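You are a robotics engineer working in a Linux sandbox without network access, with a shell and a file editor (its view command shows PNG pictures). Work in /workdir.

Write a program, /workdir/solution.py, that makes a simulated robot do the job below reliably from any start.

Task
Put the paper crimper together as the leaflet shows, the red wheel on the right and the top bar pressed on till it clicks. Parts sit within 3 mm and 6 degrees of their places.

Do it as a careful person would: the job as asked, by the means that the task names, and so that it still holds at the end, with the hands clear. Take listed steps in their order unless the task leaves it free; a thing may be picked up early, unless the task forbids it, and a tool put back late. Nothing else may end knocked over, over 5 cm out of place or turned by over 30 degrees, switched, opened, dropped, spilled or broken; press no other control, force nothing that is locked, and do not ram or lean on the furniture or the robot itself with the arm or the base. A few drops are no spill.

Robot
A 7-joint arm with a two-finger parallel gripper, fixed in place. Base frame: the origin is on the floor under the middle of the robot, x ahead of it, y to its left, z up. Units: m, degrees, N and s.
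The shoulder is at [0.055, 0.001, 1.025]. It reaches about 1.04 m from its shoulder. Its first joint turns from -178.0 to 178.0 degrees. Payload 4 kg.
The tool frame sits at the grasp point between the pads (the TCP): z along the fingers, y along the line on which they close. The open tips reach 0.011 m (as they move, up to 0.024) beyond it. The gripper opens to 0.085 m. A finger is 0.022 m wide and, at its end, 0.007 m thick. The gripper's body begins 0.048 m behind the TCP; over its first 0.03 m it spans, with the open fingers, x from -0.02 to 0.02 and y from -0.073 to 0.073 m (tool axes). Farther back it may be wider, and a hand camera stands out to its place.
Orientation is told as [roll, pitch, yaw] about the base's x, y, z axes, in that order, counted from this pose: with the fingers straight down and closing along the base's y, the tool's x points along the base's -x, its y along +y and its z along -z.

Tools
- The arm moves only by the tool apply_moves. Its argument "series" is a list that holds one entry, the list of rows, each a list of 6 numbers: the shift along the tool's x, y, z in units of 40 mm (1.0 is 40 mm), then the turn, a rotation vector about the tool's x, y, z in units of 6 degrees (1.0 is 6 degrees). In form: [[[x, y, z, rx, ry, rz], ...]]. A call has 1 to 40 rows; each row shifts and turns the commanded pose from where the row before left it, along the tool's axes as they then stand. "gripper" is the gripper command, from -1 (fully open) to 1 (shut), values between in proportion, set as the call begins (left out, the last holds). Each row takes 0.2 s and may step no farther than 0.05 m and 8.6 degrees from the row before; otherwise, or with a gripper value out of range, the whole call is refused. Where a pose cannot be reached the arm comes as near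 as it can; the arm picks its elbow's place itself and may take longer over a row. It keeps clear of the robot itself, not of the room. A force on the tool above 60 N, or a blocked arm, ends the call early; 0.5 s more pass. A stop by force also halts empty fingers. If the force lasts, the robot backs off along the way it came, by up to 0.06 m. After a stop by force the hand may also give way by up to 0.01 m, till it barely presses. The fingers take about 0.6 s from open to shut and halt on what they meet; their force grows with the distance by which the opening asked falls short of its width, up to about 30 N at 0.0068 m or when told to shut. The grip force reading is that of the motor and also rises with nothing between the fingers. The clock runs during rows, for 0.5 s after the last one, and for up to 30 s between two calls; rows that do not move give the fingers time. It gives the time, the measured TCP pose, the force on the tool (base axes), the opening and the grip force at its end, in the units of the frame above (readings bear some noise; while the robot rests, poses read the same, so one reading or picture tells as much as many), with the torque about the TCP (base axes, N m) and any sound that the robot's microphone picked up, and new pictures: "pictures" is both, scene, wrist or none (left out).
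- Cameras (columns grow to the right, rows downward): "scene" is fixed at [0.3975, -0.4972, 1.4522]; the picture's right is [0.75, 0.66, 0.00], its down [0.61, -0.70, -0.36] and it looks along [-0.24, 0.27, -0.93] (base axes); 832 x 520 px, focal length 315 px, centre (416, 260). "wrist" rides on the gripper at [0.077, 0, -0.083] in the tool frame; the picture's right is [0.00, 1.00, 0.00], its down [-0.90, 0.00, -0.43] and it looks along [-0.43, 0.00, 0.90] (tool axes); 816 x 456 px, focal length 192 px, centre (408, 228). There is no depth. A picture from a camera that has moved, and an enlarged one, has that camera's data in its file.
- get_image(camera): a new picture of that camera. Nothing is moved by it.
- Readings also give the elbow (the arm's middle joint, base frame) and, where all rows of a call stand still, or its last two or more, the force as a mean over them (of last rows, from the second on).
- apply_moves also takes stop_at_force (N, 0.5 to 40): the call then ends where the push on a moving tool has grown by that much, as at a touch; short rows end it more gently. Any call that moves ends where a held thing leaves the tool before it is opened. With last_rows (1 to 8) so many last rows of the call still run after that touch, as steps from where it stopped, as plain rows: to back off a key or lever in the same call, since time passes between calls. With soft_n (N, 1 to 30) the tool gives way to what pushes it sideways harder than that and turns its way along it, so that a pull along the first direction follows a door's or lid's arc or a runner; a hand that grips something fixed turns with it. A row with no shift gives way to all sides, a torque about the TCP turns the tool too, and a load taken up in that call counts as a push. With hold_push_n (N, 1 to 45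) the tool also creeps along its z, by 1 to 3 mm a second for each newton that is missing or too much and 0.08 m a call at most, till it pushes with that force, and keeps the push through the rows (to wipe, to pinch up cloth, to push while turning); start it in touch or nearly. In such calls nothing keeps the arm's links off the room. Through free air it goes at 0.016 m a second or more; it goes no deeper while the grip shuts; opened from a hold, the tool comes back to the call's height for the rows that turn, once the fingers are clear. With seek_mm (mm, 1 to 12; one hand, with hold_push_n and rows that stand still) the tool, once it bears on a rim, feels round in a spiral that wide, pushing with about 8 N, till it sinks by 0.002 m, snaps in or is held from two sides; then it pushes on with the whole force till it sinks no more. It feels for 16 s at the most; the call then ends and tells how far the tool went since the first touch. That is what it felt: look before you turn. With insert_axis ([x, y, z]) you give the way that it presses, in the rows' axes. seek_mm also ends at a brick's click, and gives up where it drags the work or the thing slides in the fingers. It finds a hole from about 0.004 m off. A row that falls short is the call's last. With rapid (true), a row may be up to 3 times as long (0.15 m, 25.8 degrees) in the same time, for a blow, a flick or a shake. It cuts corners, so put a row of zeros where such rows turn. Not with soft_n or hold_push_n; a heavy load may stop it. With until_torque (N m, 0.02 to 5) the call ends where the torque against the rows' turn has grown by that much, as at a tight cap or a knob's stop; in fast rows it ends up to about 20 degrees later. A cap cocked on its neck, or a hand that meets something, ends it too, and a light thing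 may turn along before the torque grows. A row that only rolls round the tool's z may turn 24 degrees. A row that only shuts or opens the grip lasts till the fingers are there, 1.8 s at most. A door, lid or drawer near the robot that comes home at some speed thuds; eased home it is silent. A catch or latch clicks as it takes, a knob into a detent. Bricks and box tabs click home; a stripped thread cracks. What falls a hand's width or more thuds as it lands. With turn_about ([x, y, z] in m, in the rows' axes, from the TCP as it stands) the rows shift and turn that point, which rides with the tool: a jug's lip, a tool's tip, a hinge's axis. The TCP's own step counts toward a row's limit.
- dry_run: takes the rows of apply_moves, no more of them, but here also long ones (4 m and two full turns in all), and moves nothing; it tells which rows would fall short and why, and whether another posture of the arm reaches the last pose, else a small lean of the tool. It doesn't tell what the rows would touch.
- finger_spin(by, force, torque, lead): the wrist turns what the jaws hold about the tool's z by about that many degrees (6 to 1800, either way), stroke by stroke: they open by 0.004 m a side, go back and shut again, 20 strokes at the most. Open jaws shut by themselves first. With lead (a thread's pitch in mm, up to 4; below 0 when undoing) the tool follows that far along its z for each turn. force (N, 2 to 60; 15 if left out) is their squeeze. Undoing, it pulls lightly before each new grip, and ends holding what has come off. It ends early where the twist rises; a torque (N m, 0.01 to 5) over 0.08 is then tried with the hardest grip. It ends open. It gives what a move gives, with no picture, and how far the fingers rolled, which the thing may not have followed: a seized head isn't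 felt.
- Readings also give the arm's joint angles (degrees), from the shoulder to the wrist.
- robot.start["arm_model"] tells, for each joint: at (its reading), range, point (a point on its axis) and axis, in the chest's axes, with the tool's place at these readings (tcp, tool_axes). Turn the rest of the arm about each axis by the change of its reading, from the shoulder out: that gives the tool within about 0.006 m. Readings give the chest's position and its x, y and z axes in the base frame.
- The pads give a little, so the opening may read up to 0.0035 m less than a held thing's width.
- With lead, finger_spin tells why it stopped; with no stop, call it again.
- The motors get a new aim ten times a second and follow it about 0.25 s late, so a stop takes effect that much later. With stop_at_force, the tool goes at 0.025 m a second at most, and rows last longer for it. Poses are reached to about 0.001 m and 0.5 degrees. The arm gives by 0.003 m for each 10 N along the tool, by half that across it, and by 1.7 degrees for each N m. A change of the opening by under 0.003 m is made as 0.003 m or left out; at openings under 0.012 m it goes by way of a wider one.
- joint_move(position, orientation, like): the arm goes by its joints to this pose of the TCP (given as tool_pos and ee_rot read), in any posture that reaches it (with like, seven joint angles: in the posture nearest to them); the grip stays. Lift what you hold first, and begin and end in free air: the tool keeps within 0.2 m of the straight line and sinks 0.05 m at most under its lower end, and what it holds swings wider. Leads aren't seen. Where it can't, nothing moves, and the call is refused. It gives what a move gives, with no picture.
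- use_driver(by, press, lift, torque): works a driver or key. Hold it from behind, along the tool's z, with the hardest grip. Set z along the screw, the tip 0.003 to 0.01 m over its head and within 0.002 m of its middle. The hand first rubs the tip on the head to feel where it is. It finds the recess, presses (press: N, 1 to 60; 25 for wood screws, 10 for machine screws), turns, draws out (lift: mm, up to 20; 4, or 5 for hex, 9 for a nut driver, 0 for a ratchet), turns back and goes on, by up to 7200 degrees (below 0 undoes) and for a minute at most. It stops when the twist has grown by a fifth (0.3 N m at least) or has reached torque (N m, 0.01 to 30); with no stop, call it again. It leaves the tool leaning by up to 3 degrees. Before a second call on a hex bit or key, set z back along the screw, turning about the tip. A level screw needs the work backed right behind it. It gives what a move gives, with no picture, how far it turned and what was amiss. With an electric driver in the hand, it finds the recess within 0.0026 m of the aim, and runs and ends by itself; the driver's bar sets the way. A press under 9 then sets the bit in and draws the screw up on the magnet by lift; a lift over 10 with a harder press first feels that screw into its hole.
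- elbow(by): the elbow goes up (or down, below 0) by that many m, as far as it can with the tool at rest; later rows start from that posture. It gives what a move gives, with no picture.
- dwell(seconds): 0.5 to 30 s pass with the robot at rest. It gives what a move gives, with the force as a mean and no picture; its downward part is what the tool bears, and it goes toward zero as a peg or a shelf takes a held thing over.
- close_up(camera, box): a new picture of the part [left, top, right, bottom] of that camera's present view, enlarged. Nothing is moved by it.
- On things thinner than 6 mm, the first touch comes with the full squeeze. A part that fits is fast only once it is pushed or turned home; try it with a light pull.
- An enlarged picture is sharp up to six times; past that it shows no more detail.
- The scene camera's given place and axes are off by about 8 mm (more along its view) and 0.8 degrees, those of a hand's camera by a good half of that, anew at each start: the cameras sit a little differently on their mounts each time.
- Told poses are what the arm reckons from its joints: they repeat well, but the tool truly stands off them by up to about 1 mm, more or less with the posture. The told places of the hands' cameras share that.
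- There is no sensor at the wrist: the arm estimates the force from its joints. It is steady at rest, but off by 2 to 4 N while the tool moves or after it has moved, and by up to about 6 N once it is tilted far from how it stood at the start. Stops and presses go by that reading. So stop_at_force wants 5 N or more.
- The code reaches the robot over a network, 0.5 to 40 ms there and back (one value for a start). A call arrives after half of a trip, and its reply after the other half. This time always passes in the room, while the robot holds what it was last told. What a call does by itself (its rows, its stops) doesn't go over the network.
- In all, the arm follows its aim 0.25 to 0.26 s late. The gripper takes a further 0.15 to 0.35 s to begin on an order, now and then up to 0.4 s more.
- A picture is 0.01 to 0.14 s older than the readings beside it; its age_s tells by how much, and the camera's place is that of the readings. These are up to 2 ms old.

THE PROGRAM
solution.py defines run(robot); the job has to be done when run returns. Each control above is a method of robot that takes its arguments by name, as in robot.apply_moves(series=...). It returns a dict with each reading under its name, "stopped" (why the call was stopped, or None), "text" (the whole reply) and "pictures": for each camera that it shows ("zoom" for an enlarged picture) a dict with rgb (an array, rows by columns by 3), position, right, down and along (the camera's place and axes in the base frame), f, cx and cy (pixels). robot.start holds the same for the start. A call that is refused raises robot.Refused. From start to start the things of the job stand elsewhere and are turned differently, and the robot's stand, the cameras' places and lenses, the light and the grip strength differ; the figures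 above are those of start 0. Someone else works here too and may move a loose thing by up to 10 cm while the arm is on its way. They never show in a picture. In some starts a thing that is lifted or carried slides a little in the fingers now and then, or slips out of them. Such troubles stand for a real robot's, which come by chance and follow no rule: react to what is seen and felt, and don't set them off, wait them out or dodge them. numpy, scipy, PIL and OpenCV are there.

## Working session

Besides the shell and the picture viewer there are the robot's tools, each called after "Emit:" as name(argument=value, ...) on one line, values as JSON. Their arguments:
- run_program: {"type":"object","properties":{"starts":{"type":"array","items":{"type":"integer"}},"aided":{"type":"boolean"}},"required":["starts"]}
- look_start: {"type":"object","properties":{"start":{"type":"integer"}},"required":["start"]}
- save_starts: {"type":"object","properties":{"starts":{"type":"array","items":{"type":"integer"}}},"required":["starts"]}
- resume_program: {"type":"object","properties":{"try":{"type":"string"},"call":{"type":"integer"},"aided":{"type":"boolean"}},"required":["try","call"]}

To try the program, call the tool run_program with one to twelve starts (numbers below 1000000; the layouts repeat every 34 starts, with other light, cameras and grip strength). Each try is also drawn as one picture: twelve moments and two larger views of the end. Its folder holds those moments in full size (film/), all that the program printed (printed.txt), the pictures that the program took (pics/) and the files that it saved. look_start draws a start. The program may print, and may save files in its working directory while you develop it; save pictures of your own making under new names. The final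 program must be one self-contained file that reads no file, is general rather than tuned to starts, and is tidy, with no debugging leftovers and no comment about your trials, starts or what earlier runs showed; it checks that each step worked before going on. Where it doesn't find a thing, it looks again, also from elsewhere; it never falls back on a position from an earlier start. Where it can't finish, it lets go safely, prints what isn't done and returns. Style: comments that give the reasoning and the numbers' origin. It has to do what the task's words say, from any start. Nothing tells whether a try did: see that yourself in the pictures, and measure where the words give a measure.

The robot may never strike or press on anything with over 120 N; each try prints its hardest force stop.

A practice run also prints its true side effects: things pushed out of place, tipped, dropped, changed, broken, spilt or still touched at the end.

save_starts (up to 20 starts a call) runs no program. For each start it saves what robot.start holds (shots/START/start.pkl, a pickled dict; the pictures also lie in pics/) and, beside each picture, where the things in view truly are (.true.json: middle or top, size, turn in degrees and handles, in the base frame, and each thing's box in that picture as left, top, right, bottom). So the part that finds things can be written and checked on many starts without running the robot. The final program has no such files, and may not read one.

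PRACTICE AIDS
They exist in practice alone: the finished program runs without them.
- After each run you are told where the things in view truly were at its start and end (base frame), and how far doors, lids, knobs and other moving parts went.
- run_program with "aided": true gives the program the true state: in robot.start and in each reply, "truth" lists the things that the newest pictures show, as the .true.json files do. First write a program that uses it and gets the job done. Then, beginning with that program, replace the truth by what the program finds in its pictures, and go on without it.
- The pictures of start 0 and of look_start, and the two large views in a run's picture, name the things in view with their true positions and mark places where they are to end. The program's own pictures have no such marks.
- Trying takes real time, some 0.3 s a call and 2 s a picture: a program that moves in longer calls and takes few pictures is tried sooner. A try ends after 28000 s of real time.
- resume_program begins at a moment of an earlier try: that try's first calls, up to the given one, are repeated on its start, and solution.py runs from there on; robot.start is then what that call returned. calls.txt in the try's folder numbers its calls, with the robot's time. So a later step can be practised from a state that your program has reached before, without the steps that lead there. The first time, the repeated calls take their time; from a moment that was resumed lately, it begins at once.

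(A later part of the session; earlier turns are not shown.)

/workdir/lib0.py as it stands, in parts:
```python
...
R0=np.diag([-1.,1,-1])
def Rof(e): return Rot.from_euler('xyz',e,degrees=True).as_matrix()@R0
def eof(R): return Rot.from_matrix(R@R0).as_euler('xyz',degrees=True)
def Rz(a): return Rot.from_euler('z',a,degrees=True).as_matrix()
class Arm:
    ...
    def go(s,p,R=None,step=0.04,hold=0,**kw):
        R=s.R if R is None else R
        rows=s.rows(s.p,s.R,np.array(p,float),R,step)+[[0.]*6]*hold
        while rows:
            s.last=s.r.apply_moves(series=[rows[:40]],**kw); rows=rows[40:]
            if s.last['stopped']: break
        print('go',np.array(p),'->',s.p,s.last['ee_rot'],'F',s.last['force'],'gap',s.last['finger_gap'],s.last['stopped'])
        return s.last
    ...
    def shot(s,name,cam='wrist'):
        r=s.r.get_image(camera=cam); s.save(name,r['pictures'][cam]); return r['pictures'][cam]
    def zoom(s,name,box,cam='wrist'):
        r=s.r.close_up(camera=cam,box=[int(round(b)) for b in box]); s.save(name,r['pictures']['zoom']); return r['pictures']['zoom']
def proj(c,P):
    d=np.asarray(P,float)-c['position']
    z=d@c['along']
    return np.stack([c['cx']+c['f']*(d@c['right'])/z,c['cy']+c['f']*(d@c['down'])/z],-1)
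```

Emit:
run_program(starts=[3], aided=true)

```text
start 3: the program ran to its end; ended at 5 s after 7 calls; force stops 0; side effects: none; picture: runs/004_start3/film.png
truly, at the start (base frame, m): red-wheeled roller middle [0.316, 0.335, 0.767], turned 136.0 degrees; plain fluted roller middle [0.322, 0.4, 0.767], turned 118.0 degrees; bearing block middle [0.453, 0.474, 0.752], turned -31.0 degrees; bearing block middle [0.646, 0.396, 0.752], turned -103.0 degrees; feed plate middle [0.63, 0.307, 0.75], turned -26.0 degrees; top bar middle [0.816, 0.395, 0.746], turned -164.0 degrees; roller rest middle [0.314, 0.369, 0.754], turned -14.0 degrees; spindle middle [0.124, 0.327, 0.764], turned 0.0 degrees; spindle rest middle [0.13, 0.327, 0.752], turned 0.0 degrees; crimper leaflet middle [0.523, 0.6, 0.88], turned 0.0 degrees
truly, at the end (base frame, m): red-wheeled roller middle [0.316, 0.335, 0.767], turned 136.0 degrees; plain fluted roller middle [0.322, 0.4, 0.767], turned 118.0 degrees; bearing block middle [0.453, 0.474, 0.752], turned -31.0 degrees; bearing block middle [0.646, 0.396, 0.752], turned -103.0 degrees; feed plate middle [0.63, 0.307, 0.75], turned -26.0 degrees; top bar middle [0.816, 0.395, 0.746], turned -164.0 degrees; crimper leaflet middle [0.523, 0.6, 0.88], turned 0.0 degrees; roller rest middle [0.314, 0.369, 0.754], turned -14.0 degrees; spindle middle [0.124, 0.327, 0.764], turned 0.0 degrees
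[424.2693 320.5118]
{'position': array([0.4752, 0.2294, 1.1156]), 'right': array([-0.9754,  0.2202,  0.0058]), 'down': array([0.19  , 0.8274, 0.5285]), 'along': array([ 0.1116,  0.5166, -0.8489]), 'f': 437.9, 'cx': 371.5, 'cy': 16.0, 'age_s': 0.113, 'rgb': (456, 816, 3)}
{'position': array([0.4752, 0.2294, 1.1156]), 'right': array([-0.9754,  0.2202,  0.0058]), 'down': array([0.19  , 0.8274, 0.5285]), 'along': array([ 0.1115,  0.5166, -0.849 ]), 'f': 1152.3, 'cx': 312.0, 'cy': -330.0, 'age_s': 0.106, 'rgb': (456, 816, 3)}
{'position': array([0.4752, 0.2294, 1.1156]), 'right': array([-0.9755,  0.2202,  0.0058]), 'down': array([0.19  , 0.8275, 0.5284]), 'along': array([ 0.1115,  0.5166, -0.849 ]), 'f': 875.8, 'cx': 335.0, 'cy': -196.1, 'age_s': 0.089, 'rgb': (456, 816, 3)}
[{'name': 'red-wheeled roller', 'centre': [0.316, 0.335, 0.767], 'size': [0.044, 0.044, 0.147], 'yaw': 136.0, 'tilt': 90, 'foot_top_z': [0.745, 0.789]}, {'name': 'plain fluted roller', 'centre': [0.322, 0.4, 0.767], 'size': [0.024, 0.024, 0.125], 'yaw': 118.0, 'tilt': 90, 'foot_top_z': [0.755, 0.779]}, {'name': 'bearing block', 'centre': [0.453, 0.474, 0.752], 'size': [0.019, 0.02, 0.025], 'yaw': -31.0, 'tilt': 0, 'foot_top_z': [0.74, 0.765]}, {'name': 'bearing block', 'centre': [0.646, 0.396, 0.752], 'size': [0.019, 0.02, 0.025], 'yaw': -103.0, 'tilt': 0, 'foot_top_z': [0.74, 0.765]}, {'name': 'feed plate', 'centre': [0.63, 0.307, 0.75], 'size': [0.092, 0.05, 0.021], 'yaw': -26.0, 'tilt': 0, 'foot_top_z': [0.74, 0.761]}, {'name': 'top bar', 'centre': [0.816, 0.395, 0.746], 'size': [0.136, 0.044, 0.012], 'yaw': -164.0, 'tilt': 0, 'foot_top_z': [0.74, 0.752]}, {'name': 'roller rest', 'centre': [0.314, 0.369, 0.754], 'size': [0.12, 0.092, 0.028], 'yaw': -14.0, 'tilt': 0, 'foot_top_z': [0.74, 0.768]}, {'name':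 'spindle', 'centre': [0.124, 0.327, 0.764], 'size': [0.028, 0.028, 0.13], 'yaw': 0.0, 'tilt': 90, 'foot_top_z': [0.75, 0.778]}, {'name': 'spindle rest', 'centre': [0.13, 0.327, 0.752], 'size': [0.07, 0.032, 0.024], 'yaw': 0.0, 'tilt': 0, 'foot_top_z': [0.74, 0.764]}, {'name': 'crimper leaflet', 'centre': [0.523, 0.6, 0.88], 'size': [0.42, 0.165, 0.279], 'yaw': 0.0, 'tilt': 0, 'foot_top_z': [0.74, 1.019]}]
dict_keys(['stopped', 'text', 'time', 'tool_pos', 'ee_rot', 'force', 'ft_torque', 'finger_gap', 'gripper_force', 'joint angles', 'elbow', 'out of reach, approached as far as the arm can', "joints allow a turn about the tool's z of", 'chest position', 'chest axes', 'truth', 'pictures'])
```

```bash
cd /workdir; ls -R runs/004_start3 | head -60; head -c 3000 runs/004_start3/printed.txt; cat runs/004_start3/calls.txt
```

```text
runs/004_start3:
calls.txt
film
film.png
pics
printed.txt
solution.py
w0.pkl
w0.png
w1.pkl
w1.png
z1.pkl
z1.png
z2.pkl
z2.png
z3.pkl
z3.png

runs/004_start3/film:
00_0s.png
01_0s.png
02_0s.png
03_0s.png
04_0s.png
05_0s.png
06_5s.png
07_5s.png
08_5s.png
09_5s.png
10_5s.png
11_5s.png

runs/004_start3/pics:
000_scene.json
000_scene.png
000_wrist.json
000_wrist.png
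002_wrist.json
002_wrist.png
004_wrist.json
004_wrist.png
005_zoom.json
005_zoom.png
006_zoom.json
006_zoom.png
007_zoom.json
007_zoom.png
go [0.52 0.3  1.05] -> [0.4888 0.3007 1.0483] [-0.2, -0.5, 74.6] F [0.7, 0.1, -0.5] gap 0.0851 None
time: 3.4
tool_pos: [0.4888, 0.3007, 1.0483]
ee_rot: [-0.2, -0.5, 74.6]
force: [0.7, 0.1, -0.5]
ft_torque: [-0.03, 0.05, -0.04]
finger_gap: 0.0851
gripper_force: 0.1
joint angles: [6.2, 65.2, -110.4, 64.8, 74.2, 117.2, 175.2]
elbow: [0.4389, 0.0272, 1.2059]
out of reach, approached as far as the arm can: row 11 (row 11: joint 6, 7 at its end (1 is at the shoulder); short by 0.017 m and 8.0 degrees)
joints allow a turn about the tool's z of: [360.0, 0.0]
chest position: [-0.0, -0.0001, 1.0247]
chest axes: [[1.0, 0.0, 0.0], [0.0, 1.0, 0.0], [0.0, 0.0, 1.0]]
go [0.523 0.36  1.02 ] -> [0.4939 0.3131 1.0418] [0.3, -6.3, 77.3] F [-0.2, -1.4, -1.1] gap 0.0851 None
time: 4.4
tool_pos: [0.4939, 0.3131, 1.0418]
ee_rot: [0.3, -6.3, 77.3]
force: [-0.2, -1.4, -1.1]
ft_torque: [0.14, -0.1, 0.13]
finger_gap: 0.0851
gripper_force: 0.0
joint angles: [5.5, 70.5, -119.3, 68.6, 80.5, 117.2, 175.3]
elbow: [0.4538, 0.023, 1.1712]
out of reach, approached as far as the arm can: row 2 (row 2: joint 6, 7 at its end (1 is at the shoulder); short by 0.015 m and 7.0 degrees)
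joints allow a turn about the tool's z of: [360.0, 0.0]
chest position: [-0.0, -0.0001, 1.0247]
chest axes: [[1.0, 0.0, 0.0], [0.0, 1.0, 0.0], [0.0, 0.0, 1.0]]
[424.2693 320.5118]
{'position': array([0.4752, 0.2294, 1.1156]), 'right': array([-0.9754,  0.2202,  0.0058]), 'down': array([0.19  , 0.8274, 0.5285]), 'along': array([ 0.1116,  0.5166, -0.8489]), 'f': 437.9, 'cx': 371.5, 'cy': 16.0, 'age_s': 0.113, 'rgb': (456, 816, 3)}
{'position': array([0.4752, 0.2294, 1.1156]), 'right': array([-0.9754,  0.2202,  0.0058]), 'down': array([0.19  , 0.8274, 0.5285]), 'along': array([ 0.1115,  0.5166, -0.849 ]), 'f': 1152.3, 'cx': 312.0, 'cy': -330.0, 'age_s': 0.106, 'rgb': (456, 816, 3)}
{'position': array([0.4752, 0.2294, 1.1156]), 'right': array([-0.9755,  0.2202,  0.0058]), 'down': array([0.19  , 0.8275, 0.5284]), 'along': array([ 0.1115,  0.5166, -0.849 ]), 'f': 875.8, 'cx': 335.0, 'cy': -196.1, 'age_s': 0.089, 'rgb': (456, 816, 3)}
[{'name': 'red-wheeled roller', 'centre': [0.316, 0.335, 0.767], 'size': [0.044, 0.044, 0.147], 'yaw': 136.0, 'tilt': 90, 'foot_top_z': [0.745, 0.789]}, {'name': 'plain fluted roller', 'centre': [0.322, 0.4, 0.767], 'size': [0.024, 0.024, 0.125], 'yaw': 118.0, 'tilt': 90, 'foot_top_z': [0.755, 0.779]}, {'name': 'bearing block', 'centre': [0.453, 0.474, 0.752], 'size': [0.019, 0.02, 0.025], 'yaw': -31.0, 'tilt': 0, 'foot_top_z': [0.74, 0.765]}, {'name': 'bearing block', 'centre': [0.646, 0.396, 0.752], 'size': [0.019, 0.02, 0.025], 'yaw': -103.0, 'tilt': 0, 'foot_top_z': [0.74, 0.765]}, {'name': 'feed plate', 'centre': [0.63, 0.307, 0.75], 'size': [0.092, 0.05, 0.021], 'yaw': -26.0, 'tilt': 0, 'foot_top_z': [0.74, 0.761]}, {'name': 'top bar', 'centre': [0.816, 0.395, 0.746], 'size': [0.136, 0.044, 0.012], 'yaw': -164.0, 'tilt': 0, 'foot_top_z': [0.74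, 0.752]}, {'name': 'roller rest',1 3.4 s apply_moves
2 3.5 s get_image
3 4.4 s apply_moves
4 4.4 s get_image
5 4.5 s close_up
6 4.5 s close_up
7 4.6 s close_up
```

View /workdir/runs/004_start3/film.png

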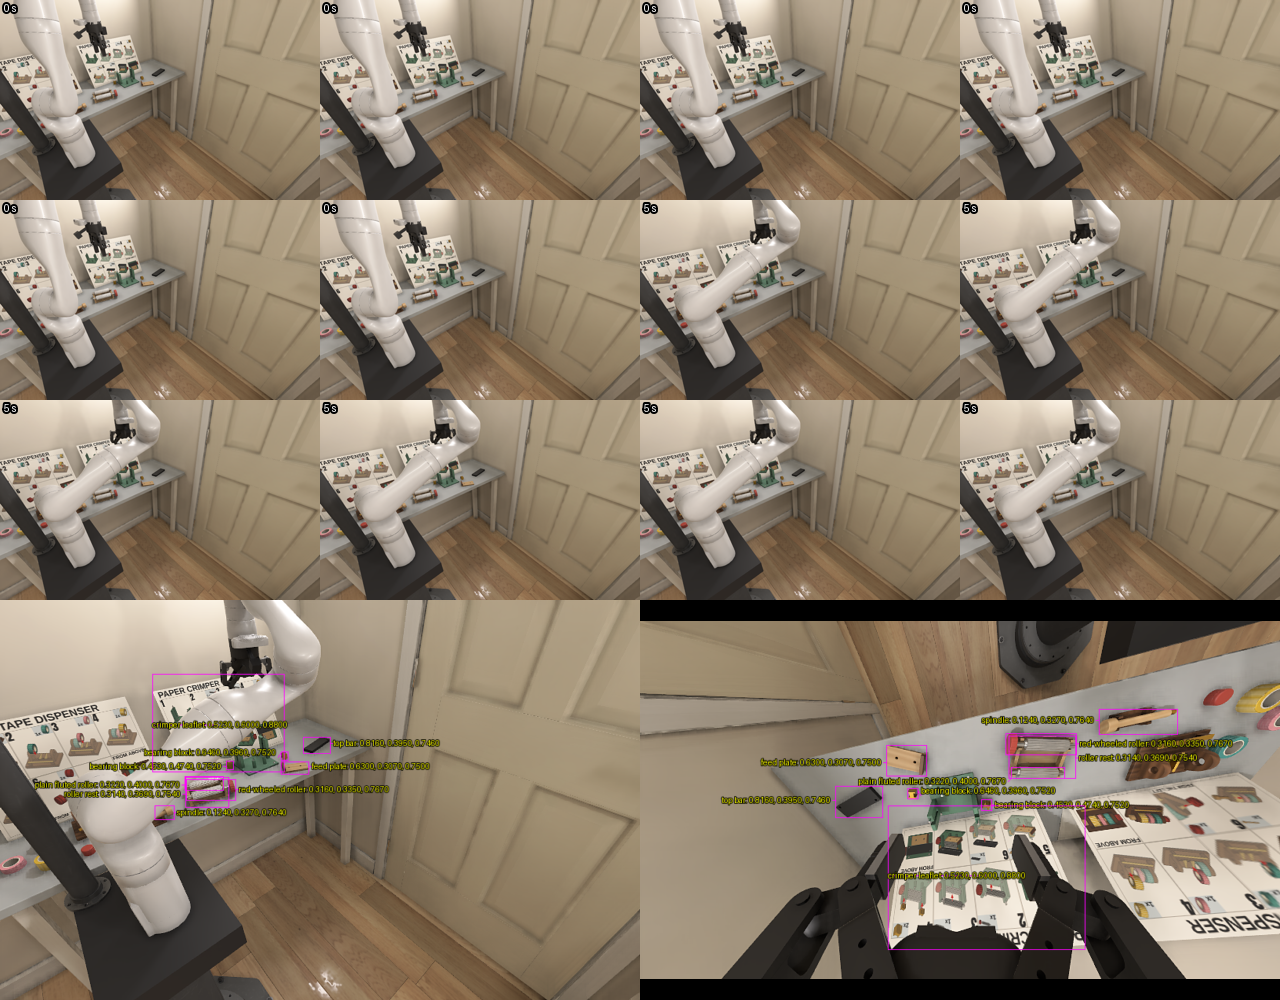

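```bash
cd /workdir; cat > body.py <<'E'
def run(robot):
    a=Arm(robot)
    # start 3: leaflet at (0.523,0.6) facing -y
    a.go([0.50,0.30,1.05],Rz(-45)@R0)
    a.go([0.50,0.30,1.05],Rz(-90)@R0)
    print(a.last['text'])
    p=a.shot('w0')
    Rt=Rz(-90)@Rof([0,55,0])
    a.go([0.523,0.36,0.98],Rt)
    print(a.last['text'])
    p=a.shot('w1')
    c=proj(p,[0.523,0.6,0.88]);print(c)
    for i,x in enumerate([-0.15,-0.05,0.05,0.15]):
      for j,(y,z) in enumerate([(0.615,0.915),(0.55,0.80)]):
        c=proj(p,[0.523+x,y,z]);print(c)
        try: a.zoom(f'z{j}{i}',[c[0]-70,c[1]-45,c[0]+70,c[1]+45])
        except Exception as e: print(e)
E
cat lib0.py body.py > solution.py
```

```text
(no output)
```

Emit:
run_program(starts=[3])

```text
start 3: the program ran to its end; ended at 6 s after 13 calls; force stops 0; side effects: none; picture: runs/005_start3/film.png
truly, at the start (base frame, m): red-wheeled roller middle [0.316, 0.335, 0.767], turned 136.0 degrees; plain fluted roller middle [0.322, 0.4, 0.767], turned 118.0 degrees; bearing block middle [0.453, 0.474, 0.752], turned -31.0 degrees; bearing block middle [0.646, 0.396, 0.752], turned -103.0 degrees; feed plate middle [0.63, 0.307, 0.75], turned -26.0 degrees; top bar middle [0.816, 0.395, 0.746], turned -164.0 degrees; roller rest middle [0.314, 0.369, 0.754], turned -14.0 degrees; spindle middle [0.124, 0.327, 0.764], turned 0.0 degrees; spindle rest middle [0.13, 0.327, 0.752], turned 0.0 degrees; crimper leaflet middle [0.523, 0.6, 0.88], turned 0.0 degrees
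truly, at the end (base frame, m): red-wheeled roller middle [0.316, 0.335, 0.767], turned 136.0 degrees; plain fluted roller middle [0.322, 0.4, 0.767], turned 118.0 degrees; bearing block middle [0.453, 0.474, 0.752], turned -31.0 degrees; bearing block middle [0.646, 0.396, 0.752], turned -103.0 degrees; feed plate middle [0.63, 0.307, 0.75], turned -26.0 degrees; top bar middle [0.816, 0.395, 0.746], turned -164.0 degrees; crimper leaflet middle [0.523, 0.6, 0.88], turned 0.0 degrees; roller rest middle [0.314, 0.369, 0.754], turned -14.0 degrees; spindle middle [0.124, 0.327, 0.764], turned 0.0 degrees
go [0.5  0.3  1.05] -> [0.5002 0.2997 1.0499] [0.0, 0.2, -45.2] F [-0.4, -0.7, 1.3] gap 0.0851 None
go [0.5  0.3  1.05] -> [0.4993 0.3002 1.0495] [0.0, -0.2, -89.9] F [1.5, -0.4, -0.6] gap 0.0851 None
time: 3.6
tool_pos: [0.4993, 0.3002, 1.0495]
ee_rot: [0.0, -0.2, -89.9]
force: [1.5, -0.4, -0.6]
ft_torque: [0.07, 0.16, -0.09]
finger_gap: 0.0851
gripper_force: 0.0
joint angles: [43.6, 31.6, 17.6, 63.7, -9.0, 86.0, 62.3]
elbow: [0.2251, 0.1491, 1.382]
joints allow a turn about the tool's z of: [270.0, -130.0]
chest position: [-0.0, -0.0001, 1.0247]
chest axes: [[1.0, 0.0, 0.0], [0.0, 1.0, 0.0], [0.0, 0.0, 1.0]]
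go [0.523 0.36  0.98 ] -> [0.5235 0.36   0.9807] [0.2, 55.0, -89.8] F [0.1, -0.1, 2.6] gap 0.0851 None
time: 5.8
tool_pos: [0.5235, 0.36, 0.9807]
ee_rot: [0.2, 55.0, -89.8]
force: [0.1, -0.1, 2.6]
ft_torque: [-0.28, -0.3, 0.21]
finger_gap: 0.0851
gripper_force: 0.1
joint angles: [5.7, 35.8, -10.9, 96.7, -64.2, 53.6, 119.7]
elbow: [0.3049, 0.0189, 1.3671]
joints allow a turn about the tool's z of: [300.0, -160.0]
chest position: [-0.0, -0.0001, 1.0247]
chest axes: [[1.0, -0.0001, 0.0], [0.0001, 1.0, 0.0], [0.0, 0.0, 1.0]]
[407.8484 151.3966]
[308.7544 125.1553]
[327.4476 205.3378]
[374.8393 125.2496]
[381.0253 205.3964]
[440.8879 125.3439]
[434.5792 205.455 ]
[506.9001 125.4382]
[488.1092 205.5136]
```

View /workdir/runs/005_start3/w1.png

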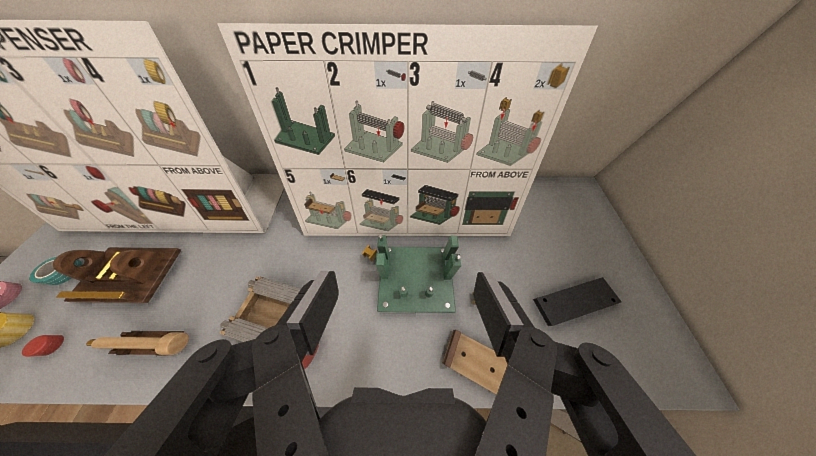

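```bash
cd /workdir/runs/005_start3; python3 -c "
import cv2,numpy as np
for j in range(2):
    ims=[cv2.imread(f'z{j}{i}.png') for i in range(4)]
    cv2.imwrite(f'../../v/L{j}.png',np.vstack([np.hstack(ims[:2]),np.hstack(ims[2:])]))
"
```

```text
(no output)
```

View /workdir/v/L0.png

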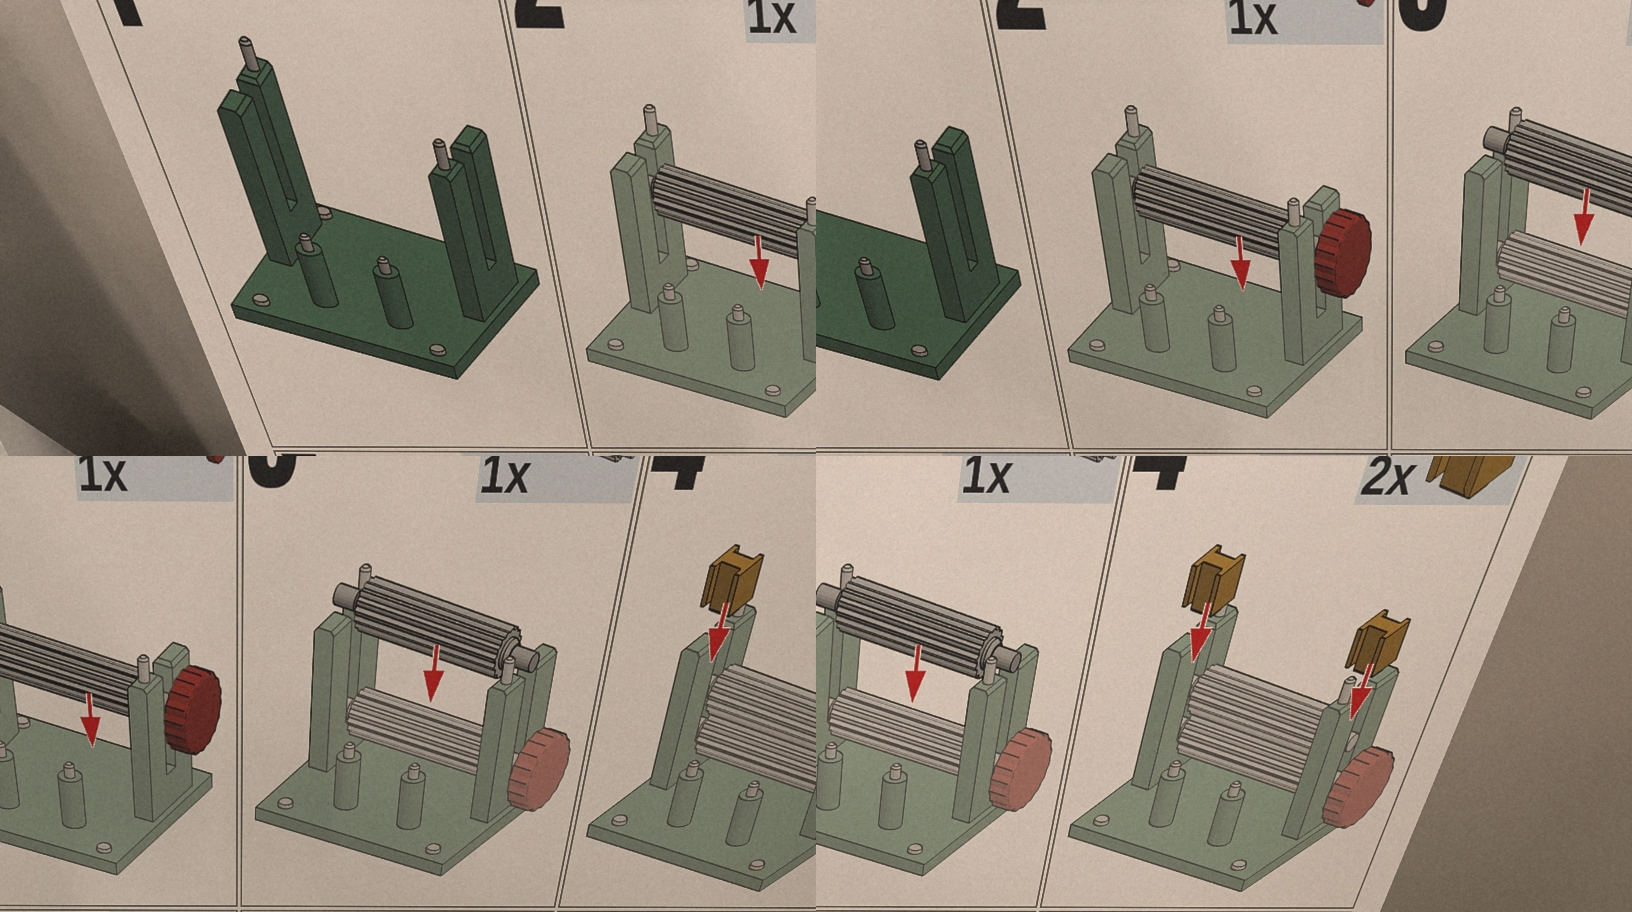

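View /workdir/v/L1.png

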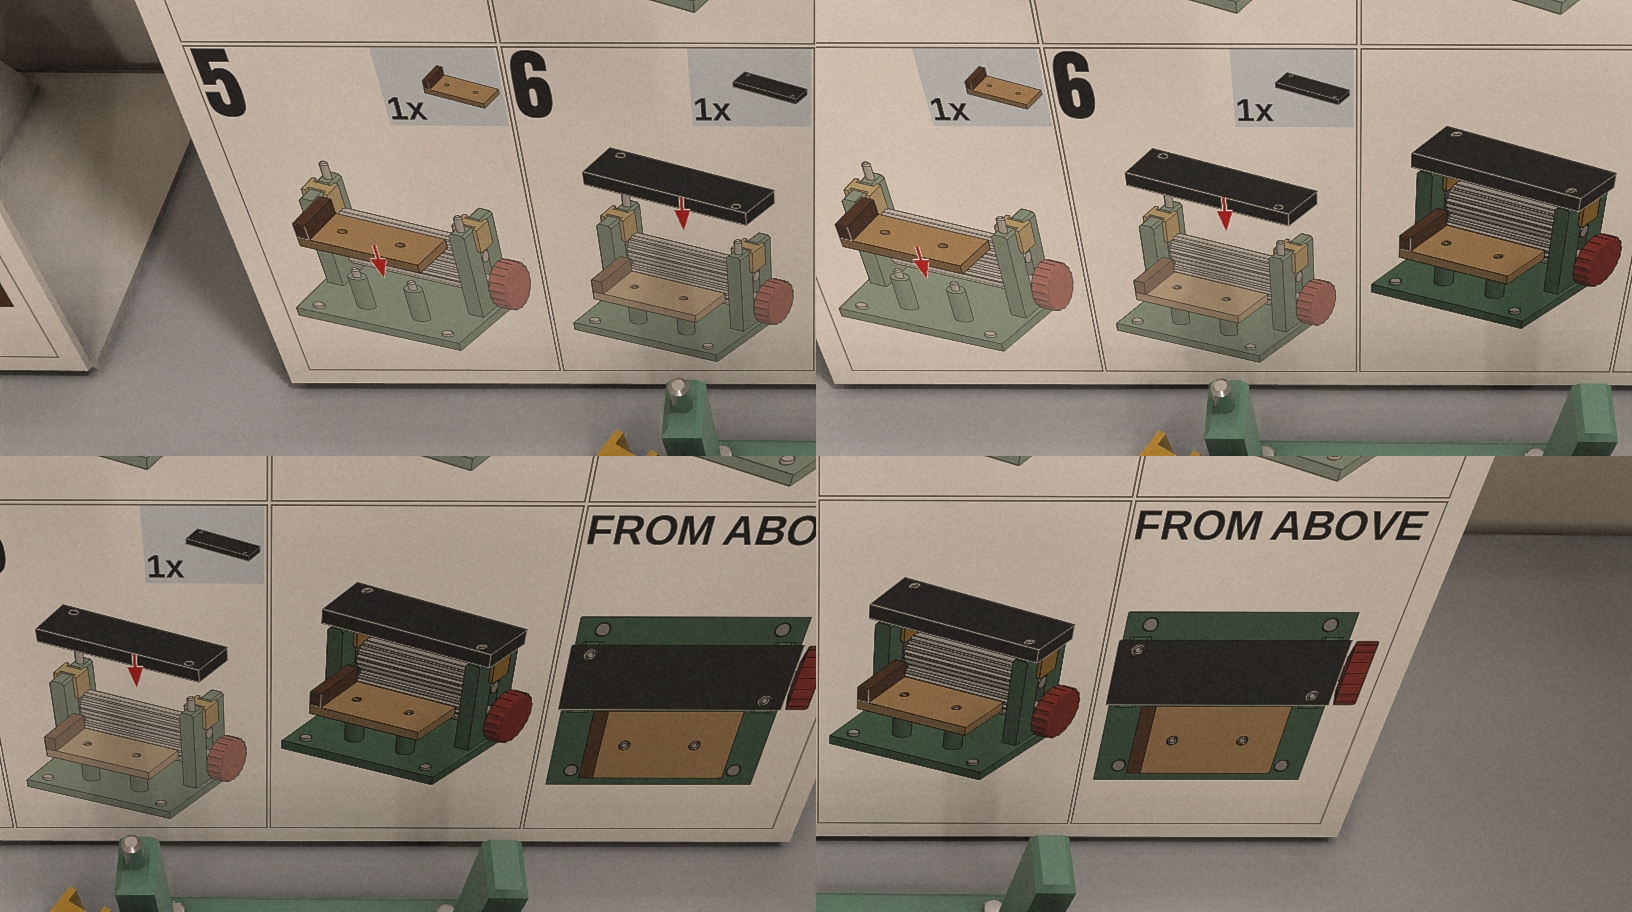

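```bash
cd /workdir; cat >> lib0.py <<'E'
def ray(c,u,v):
    return c['along']+c['right']*(u-c['cx'])/c['f']+c['down']*(v-c['cy'])/c['f']
def hit(c,u,v,z):
    d=ray(c,u,v); return c['position']+d*(z-c['position'][2])/d[2]
CAM=np.array([0.077,0,-0.083])
def view(a,name,target,yaw,pitch,dist,half,off=0.0):
    """camera looks at target from dist"""
    R=Rz(yaw)@Rof([0,pitch,0])
    look=R@np.array([-np.sin(np.radians(25.4-off)),0,np.cos(np.radians(25.4-off))])
    p=np.array(target)-dist*look-R@CAM
    up=a.p.copy(); up[2]=max(up[2],p[2],0.95)
    a.go(up)
    y0=eof(a.R)[2]
    a.go([p[0],p[1],up[2]],Rz(yaw)@Rof([0,0,0]))
    a.go(p,R,hold=2)
    w=a.shot(name+'_w')
    c=proj(w,target); h=half*w['f']/dist
    z=a.zoom(name,[c[0]-h,c[1]-h*0.56,c[0]+h,c[1]+h*0.56])
    pickle.dump({k:v for k,v in a.last.items()},open(name+'_s.pkl','wb'))
E
python3 - <<'E'
exec(open('lib0.py').read())
c=pickle.load(open('runs/005_start3/w1.pkl','rb'))
for uv in [(376,312),(455,312),(385,247),(446,247)]: print(hit(c,*uv,0.748))
E
```

```text
[0.4709 0.3721 0.748 ]
[0.6008 0.3722 0.748 ]
[0.4787 0.4885 0.748 ]
[0.5973 0.4886 0.748 ]
```

```bash
cd /workdir; cat > body.py <<'E'
def run(robot):
    a=Arm(robot)
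    F=[0.537,0.435,0.785]
    a.go([0.50,0.35,1.05],Rz(0)@R0)
    view(a,'f0',F,0,0,0.24,0.13)
    view(a,'f1',F,-45,0,0.24,0.13)
    view(a,'f2',F,-90,25,0.24,0.13)
    view(a,'f3',F,-90,55,0.22,0.13)
    view(a,'f4',F,-135,0,0.24,0.13)
    view(a,'f5',F,-180,0,0.24,0.13)
    view(a,'f6',F,-270,-15,0.24,0.13)
    view(a,'f7',F,-240,-30,0.24,0.13)
    B=[0.646,0.396,0.752]
    view(a,'b0',B,-270,-10,0.19,0.035)
    view(a,'b1',B,-200,-10,0.19,0.035)
    view(a,'b2',B,-120,25,0.19,0.035)
    P=[0.63,0.307,0.75]
    view(a,'p0',P,-116,25,0.17,0.07)
    view(a,'p1',P,-116,0,0.17,0.07)
    view(a,'p2',P,-26,-10,0.17,0.07)
    T=[0.816,0.395,0.746]
    view(a,'t0',T,-74,25,0.18,0.09)
    view(a,'t1',T,-74,0,0.18,0.09)
    RR=[0.314,0.369,0.765]
    view(a,'r0',RR,-104,25,0.20,0.12)
    view(a,'r1',RR,-104,-10,0.20,0.12)
    view(a,'r2',RR,-14,-10,0.20,0.12)
E
cat lib0.py body.py > solution.py
```

```text
(no output)
```

Emit:
run_program(starts=[3])

```text
start 3: the program ran to its end; ended at 93 s after 96 calls; force stops 0; side effects: none; picture: runs/006_start3/film.png
truly, at the start (base frame, m): red-wheeled roller middle [0.316, 0.335, 0.767], turned 136.0 degrees; plain fluted roller middle [0.322, 0.4, 0.767], turned 118.0 degrees; bearing block middle [0.453, 0.474, 0.752], turned -31.0 degrees; bearing block middle [0.646, 0.396, 0.752], turned -103.0 degrees; feed plate middle [0.63, 0.307, 0.75], turned -26.0 degrees; top bar middle [0.816, 0.395, 0.746], turned -164.0 degrees; roller rest middle [0.314, 0.369, 0.754], turned -14.0 degrees; spindle middle [0.124, 0.327, 0.764], turned 0.0 degrees; spindle rest middle [0.13, 0.327, 0.752], turned 0.0 degrees; crimper leaflet middle [0.523, 0.6, 0.88], turned 0.0 degrees
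truly, at the end (base frame, m): red-wheeled roller middle [0.316, 0.335, 0.767], turned 136.0 degrees; plain fluted roller middle [0.322, 0.4, 0.767], turned 118.0 degrees; bearing block middle [0.453, 0.474, 0.752], turned -31.0 degrees; bearing block middle [0.646, 0.396, 0.752], turned -103.0 degrees; feed plate middle [0.63, 0.307, 0.75], turned -26.0 degrees; top bar middle [0.816, 0.395, 0.746], turned -164.0 degrees; roller rest middle [0.314, 0.369, 0.754], turned -14.0 degrees; spindle middle [0.124, 0.327, 0.764], turned 0.0 degrees; spindle rest middle [0.13, 0.327, 0.752], turned 0.0 degrees; dispenser stand middle [0.02, 0.433, 0.772], turned 0.0 degrees; crimper leaflet middle [0.523, 0.6, 0.88], turned 0.0 degrees; red end knob middle [-0.03, 0.322, 0.749], turned 90.0 degrees; dispenser leaflet middle [0.02, 0.603, 0.88], turned 0.0 degrees; yellow washi roll middle [-0.11, 0.342, 0.753], turned 90.0 degrees
 [1.3, -2.3, 1.2] gap 0.0851 None
go [0.6153 0.2769 0.95  ] -> [0.6159 0.2762 0.95  ] [-0.1, 0.1, -116.2] F [0.4, 0.1, 1.1] gap 0.0851 None
go [0.6153 0.2769 0.8122] -> [0.6145 0.2775 0.8118] [0.1, 25.0, -116.0] F [0.0, -0.9, 0.5] gap 0.0851 None
go [0.6145 0.2775 0.95  ] -> [0.6148 0.277  0.9501] [0.2, 25.0, -116.0] F [-0.7, -1.6, -0.2] gap 0.0851 None
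go [0.6282 0.3033 0.95  ] -> [0.6286 0.3038 0.9505] [0.1, -0.1, -116.0] F [1.9, -1.2, -0.9] gap 0.0851 None
go [0.6282 0.3033 0.8206] -> [0.6277 0.3038 0.8199] [-0.2, -0.2, -116.0] F [-0.1, 1.0, -0.3] gap 0.0851 None
go [0.6277 0.3038 0.95  ] -> [0.6272 0.3028 0.9501] [-0.2, -0.1, -116.0] F [0.6, -0.4, 1.0] gap 0.0851 None
go [0.6226 0.3106 0.95  ] -> [0.6228 0.3104 0.9498] [0.1, 0.0, -25.8] F [-0.8, 0.6, 0.9] gap 0.0851 None
go [0.6226 0.3106 0.8202] -> [0.6228 0.311  0.82  ] [-0.1, -10.0, -25.9] F [-0.7, 0.2, -1.8] gap 0.0851 None
go [0.6228 0.311  0.95  ] -> [0.6224 0.3101 0.9503] [-0.1, -10.0, -25.9] F [0.5, -0.2, -0.7] gap 0.0851 None
go [0.8252 0.3628 0.95  ] -> [0.6944 0.328  0.9492] [1.1, -6.4, -43.4] F [-0.7, 0.0, -1.8] gap 0.0851 None
go [0.8252 0.3628 0.8182] -> [0.6958 0.3286 0.9465] [1.6, -5.8, -43.9] F [-0.5, 0.8, 0.5] gap 0.0851 None
go [0.6958 0.3286 0.95  ] -> [0.6953 0.3287 0.951 ] [1.8, -5.9, -43.9] F [-0.3, -0.2, 0.3] gap 0.0851 None
go [0.8159 0.3952 0.95  ] -> [0.6956 0.3291 0.9496] [1.7, -5.9, -44.4] F [-0.6, 1.1, -0.4] gap 0.0851 None
go [0.8159 0.3952 0.8256] -> [0.6976 0.33   0.9463] [2.0, -5.8, -45.0] F [1.5, 1.8, -1.2] gap 0.0851 None
go [0.6976 0.33   0.95  ] -> [0.6974 0.3298 0.9499] [2.1, -5.8, -45.1] F [1.6, 0.9, -0.5] gap 0.0851 None
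go [0.3059 0.3367 0.95  ] -> [0.3056 0.3367 0.9509] [0.2, 0.0, -103.9] F [0.7, 1.2, -0.7] gap 0.0851 None
go [0.3059 0.3367 0.8572] -> [0.3062 0.3362 0.8569] [-0.2, 24.9, -104.0] F [0.7, 0.1, 0.0] gap 0.0851 None
go [0.3062 0.3362 0.95  ] -> [0.3068 0.3367 0.9503] [-0.1, 25.0, -103.9] F [1.8, -0.1, -0.4] gap 0.0851 None
go [0.3202 0.3939 0.95  ] -> [0.3206 0.3936 0.9493] [-0.1, -0.4, -104.3] F [1.0, 0.0, 0.2] gap 0.0851 None
go [0.3202 0.3939 0.8597] -> [0.3198 0.3947 0.8595] [0.0, -9.6, -103.9] F [1.1, 1.0, -0.5] gap 0.0851 None
go [0.3198 0.3947 0.95  ] -> [0.3194 0.3943 0.9505] [0.1, -9.5, -103.9] F [2.2, -1.1, 1.3] gap 0.0851 None
go [0.2891 0.3752 0.95  ] -> [0.289  0.3755 0.9491] [-0.1, 0.4, -13.7] F [0.0, 0.4, 0.1] gap 0.0851 None
go [0.2891 0.3752 0.8597] -> [0.2904 0.3748 0.8601] [-0.1, -10.3, -14.3] F [-0.5, -0.6, 0.5] gap 0.0851 None
```

```bash
cd /workdir; cat > tile.py <<'E'
import sys,cv2,numpy as np
def tile(files,out,cols=2,scale=1):
    ims=[cv2.imread(f) if isinstance(f,str) else f for f in files]
    h=max(i.shape[0] for i in ims);w=max(i.shape[1] for i in ims)
    ims=[cv2.copyMakeBorder(i,0,h-i.shape[0],0,w-i.shape[1],0) for i in ims]
    while len(ims)%cols: ims.append(np.zeros_like(ims[0]))
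    M=np.vstack([np.hstack(ims[i:i+cols]) for i in range(0,len(ims),cols)])
    if scale!=1: M=cv2.resize(M,None,fx=scale,fy=scale,interpolation=cv2.INTER_AREA)
    cv2.imwrite(out,M)
if __name__=='__main__': tile(sys.argv[4:],sys.argv[1],int(sys.argv[2]),float(sys.argv[3]))
E
cd runs/006_start3; python3 ../../tile.py ../../v/a.png 2 1 f0.png f1.png f2.png f3.png f4.png f5.png f6.png f7.png; python3 ../../tile.py ../../v/b.png 2 1 b0.png b1.png b2.png p0.png p1.png p2.png;  python3 ../../tile.py ../../v/c.png 2 1 t0.png r0.png r1.png r2.png; python3 -c "
import pickle,glob
for f in sorted(glob.glob('*_s.pkl')):
    d=pickle.load(open(f,'rb'));print(f,d['tool_pos'],d['ee_rot'],d['joint angles'],[v for k,v in d.items() if 'reach' in k])
"
```

```text
b0_s.pkl [0.6459, 0.3768, 0.8383] [0.4, -10.0, 89.7] [42.3, 64.5, 43.1, 46.0, -48.8, 78.2, -100.7] []
b1_s.pkl [0.6544, 0.3835, 0.9152] [-1.4, -6.0, 135.4] [31.0, 73.1, 48.5, 1.8, -54.5, 105.9, -76.0] ['row 2 (row 2: joint 4 at its end (1 is at the shoulder); short by 0.011 m and 4.0 degrees)']
b2_s.pkl [0.6296, 0.3668, 0.8344] [0.1, 25.0, -119.9] [57.6, 63.2, 66.0, 80.6, -84.1, 67.6, 81.3] []
f0_s.pkl [0.512, 0.4351, 0.9191] [0.1, 0.0, -0.4] [43.1, 49.6, -1.7, 53.1, 1.3, 77.2, 135.2] []
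f1_s.pkl [0.5178, 0.4534, 0.9188] [0.0, -0.1, -45.2] [47.4, 52.5, 7.8, 47.2, -6.1, 80.6, 93.1] []
f2_s.pkl [0.5361, 0.4022, 0.9175] [0.1, 24.7, -89.8] [31.9, 40.1, 4.0, 78.0, -30.5, 53.3, 77.8] []
f3_s.pkl [0.5369, 0.3499, 0.8649] [0.0, 55.1, -89.9] [-11.0, 55.3, -36.7, 97.4, -49.9, 33.0, 123.5] []
f4_s.pkl [0.5558, 0.4532, 0.9189] [0.0, 0.0, -135.2] [50.2, 59.2, 29.4, 35.7, -24.9, 88.8, 11.3] []
f5_s.pkl [0.5622, 0.434, 0.918] [0.0, 0.0, -179.9] [51.2, 58.3, 36.0, 39.9, -30.0, 87.8, -28.9] []
f6_s.pkl [0.5373, 0.3746, 0.9079] [0.1, -15.0, 90.3] [55.3, 47.2, 47.1, 75.2, -50.2, 71.0, -91.7] []
f7_s.pkl [0.5818, 0.3574, 0.8883] [0.0, -29.8, 119.9] [33.1, 57.0, 31.8, 56.3, -54.5, 86.7, -61.0] []
p0_s.pkl [0.6145, 0.2775, 0.8118] [0.1, 25.0, -116.0] [50.5, 59.9, 61.2, 91.3, -84.4, 66.8, 100.7] []
p1_s.pkl [0.6277, 0.3038, 0.8199] [-0.2, -0.2, -116.0] [51.0, 69.7, 68.5, 56.7, -61.2, 84.7, 64.4] []
p2_s.pkl [0.6228, 0.311, 0.82] [-0.1, -10.0, -25.9] [57.9, 64.3, 61.0, 66.6, -48.9, 68.1, 150.2] []
r0_s.pkl [0.3062, 0.3362, 0.8569] [-0.2, 24.9, -104.0] [97.3, 46.8, 82.9, 132.5, -85.7, 65.2, 112.4] []
r1_s.pkl [0.3198, 0.3947, 0.8595] [0.0, -9.6, -103.9] [96.5, 63.4, 81.6, 88.4, -54.3, 87.4, 63.6] []
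r2_s.pkl [0.2904, 0.3748, 0.8601] [-0.1, -10.3, -14.3] [107.2, 45.3, 67.8, 107.7, -40.9, 53.7, 142.2] []
t0_s.pkl [0.6958, 0.3286, 0.9465] [1.6, -5.8, -43.9] [31.5, 70.2, 62.7, 3.6, -56.4, 104.8, 109.6] ['row 1 (row 1: joint 4 at its end (1 is at the shoulder); short by 0.028 m and 6.0 degrees)']
t1_s.pkl [0.6976, 0.33, 0.9463] [2.0, -5.8, -45.0] [30.9, 70.5, 62.4, 2.3, -56.5, 104.8, 107.8] ['row 1 (row 1: joint 4 at its end (1 is at the shoulder); short by 0.033 m and 5.0 degrees)']
```

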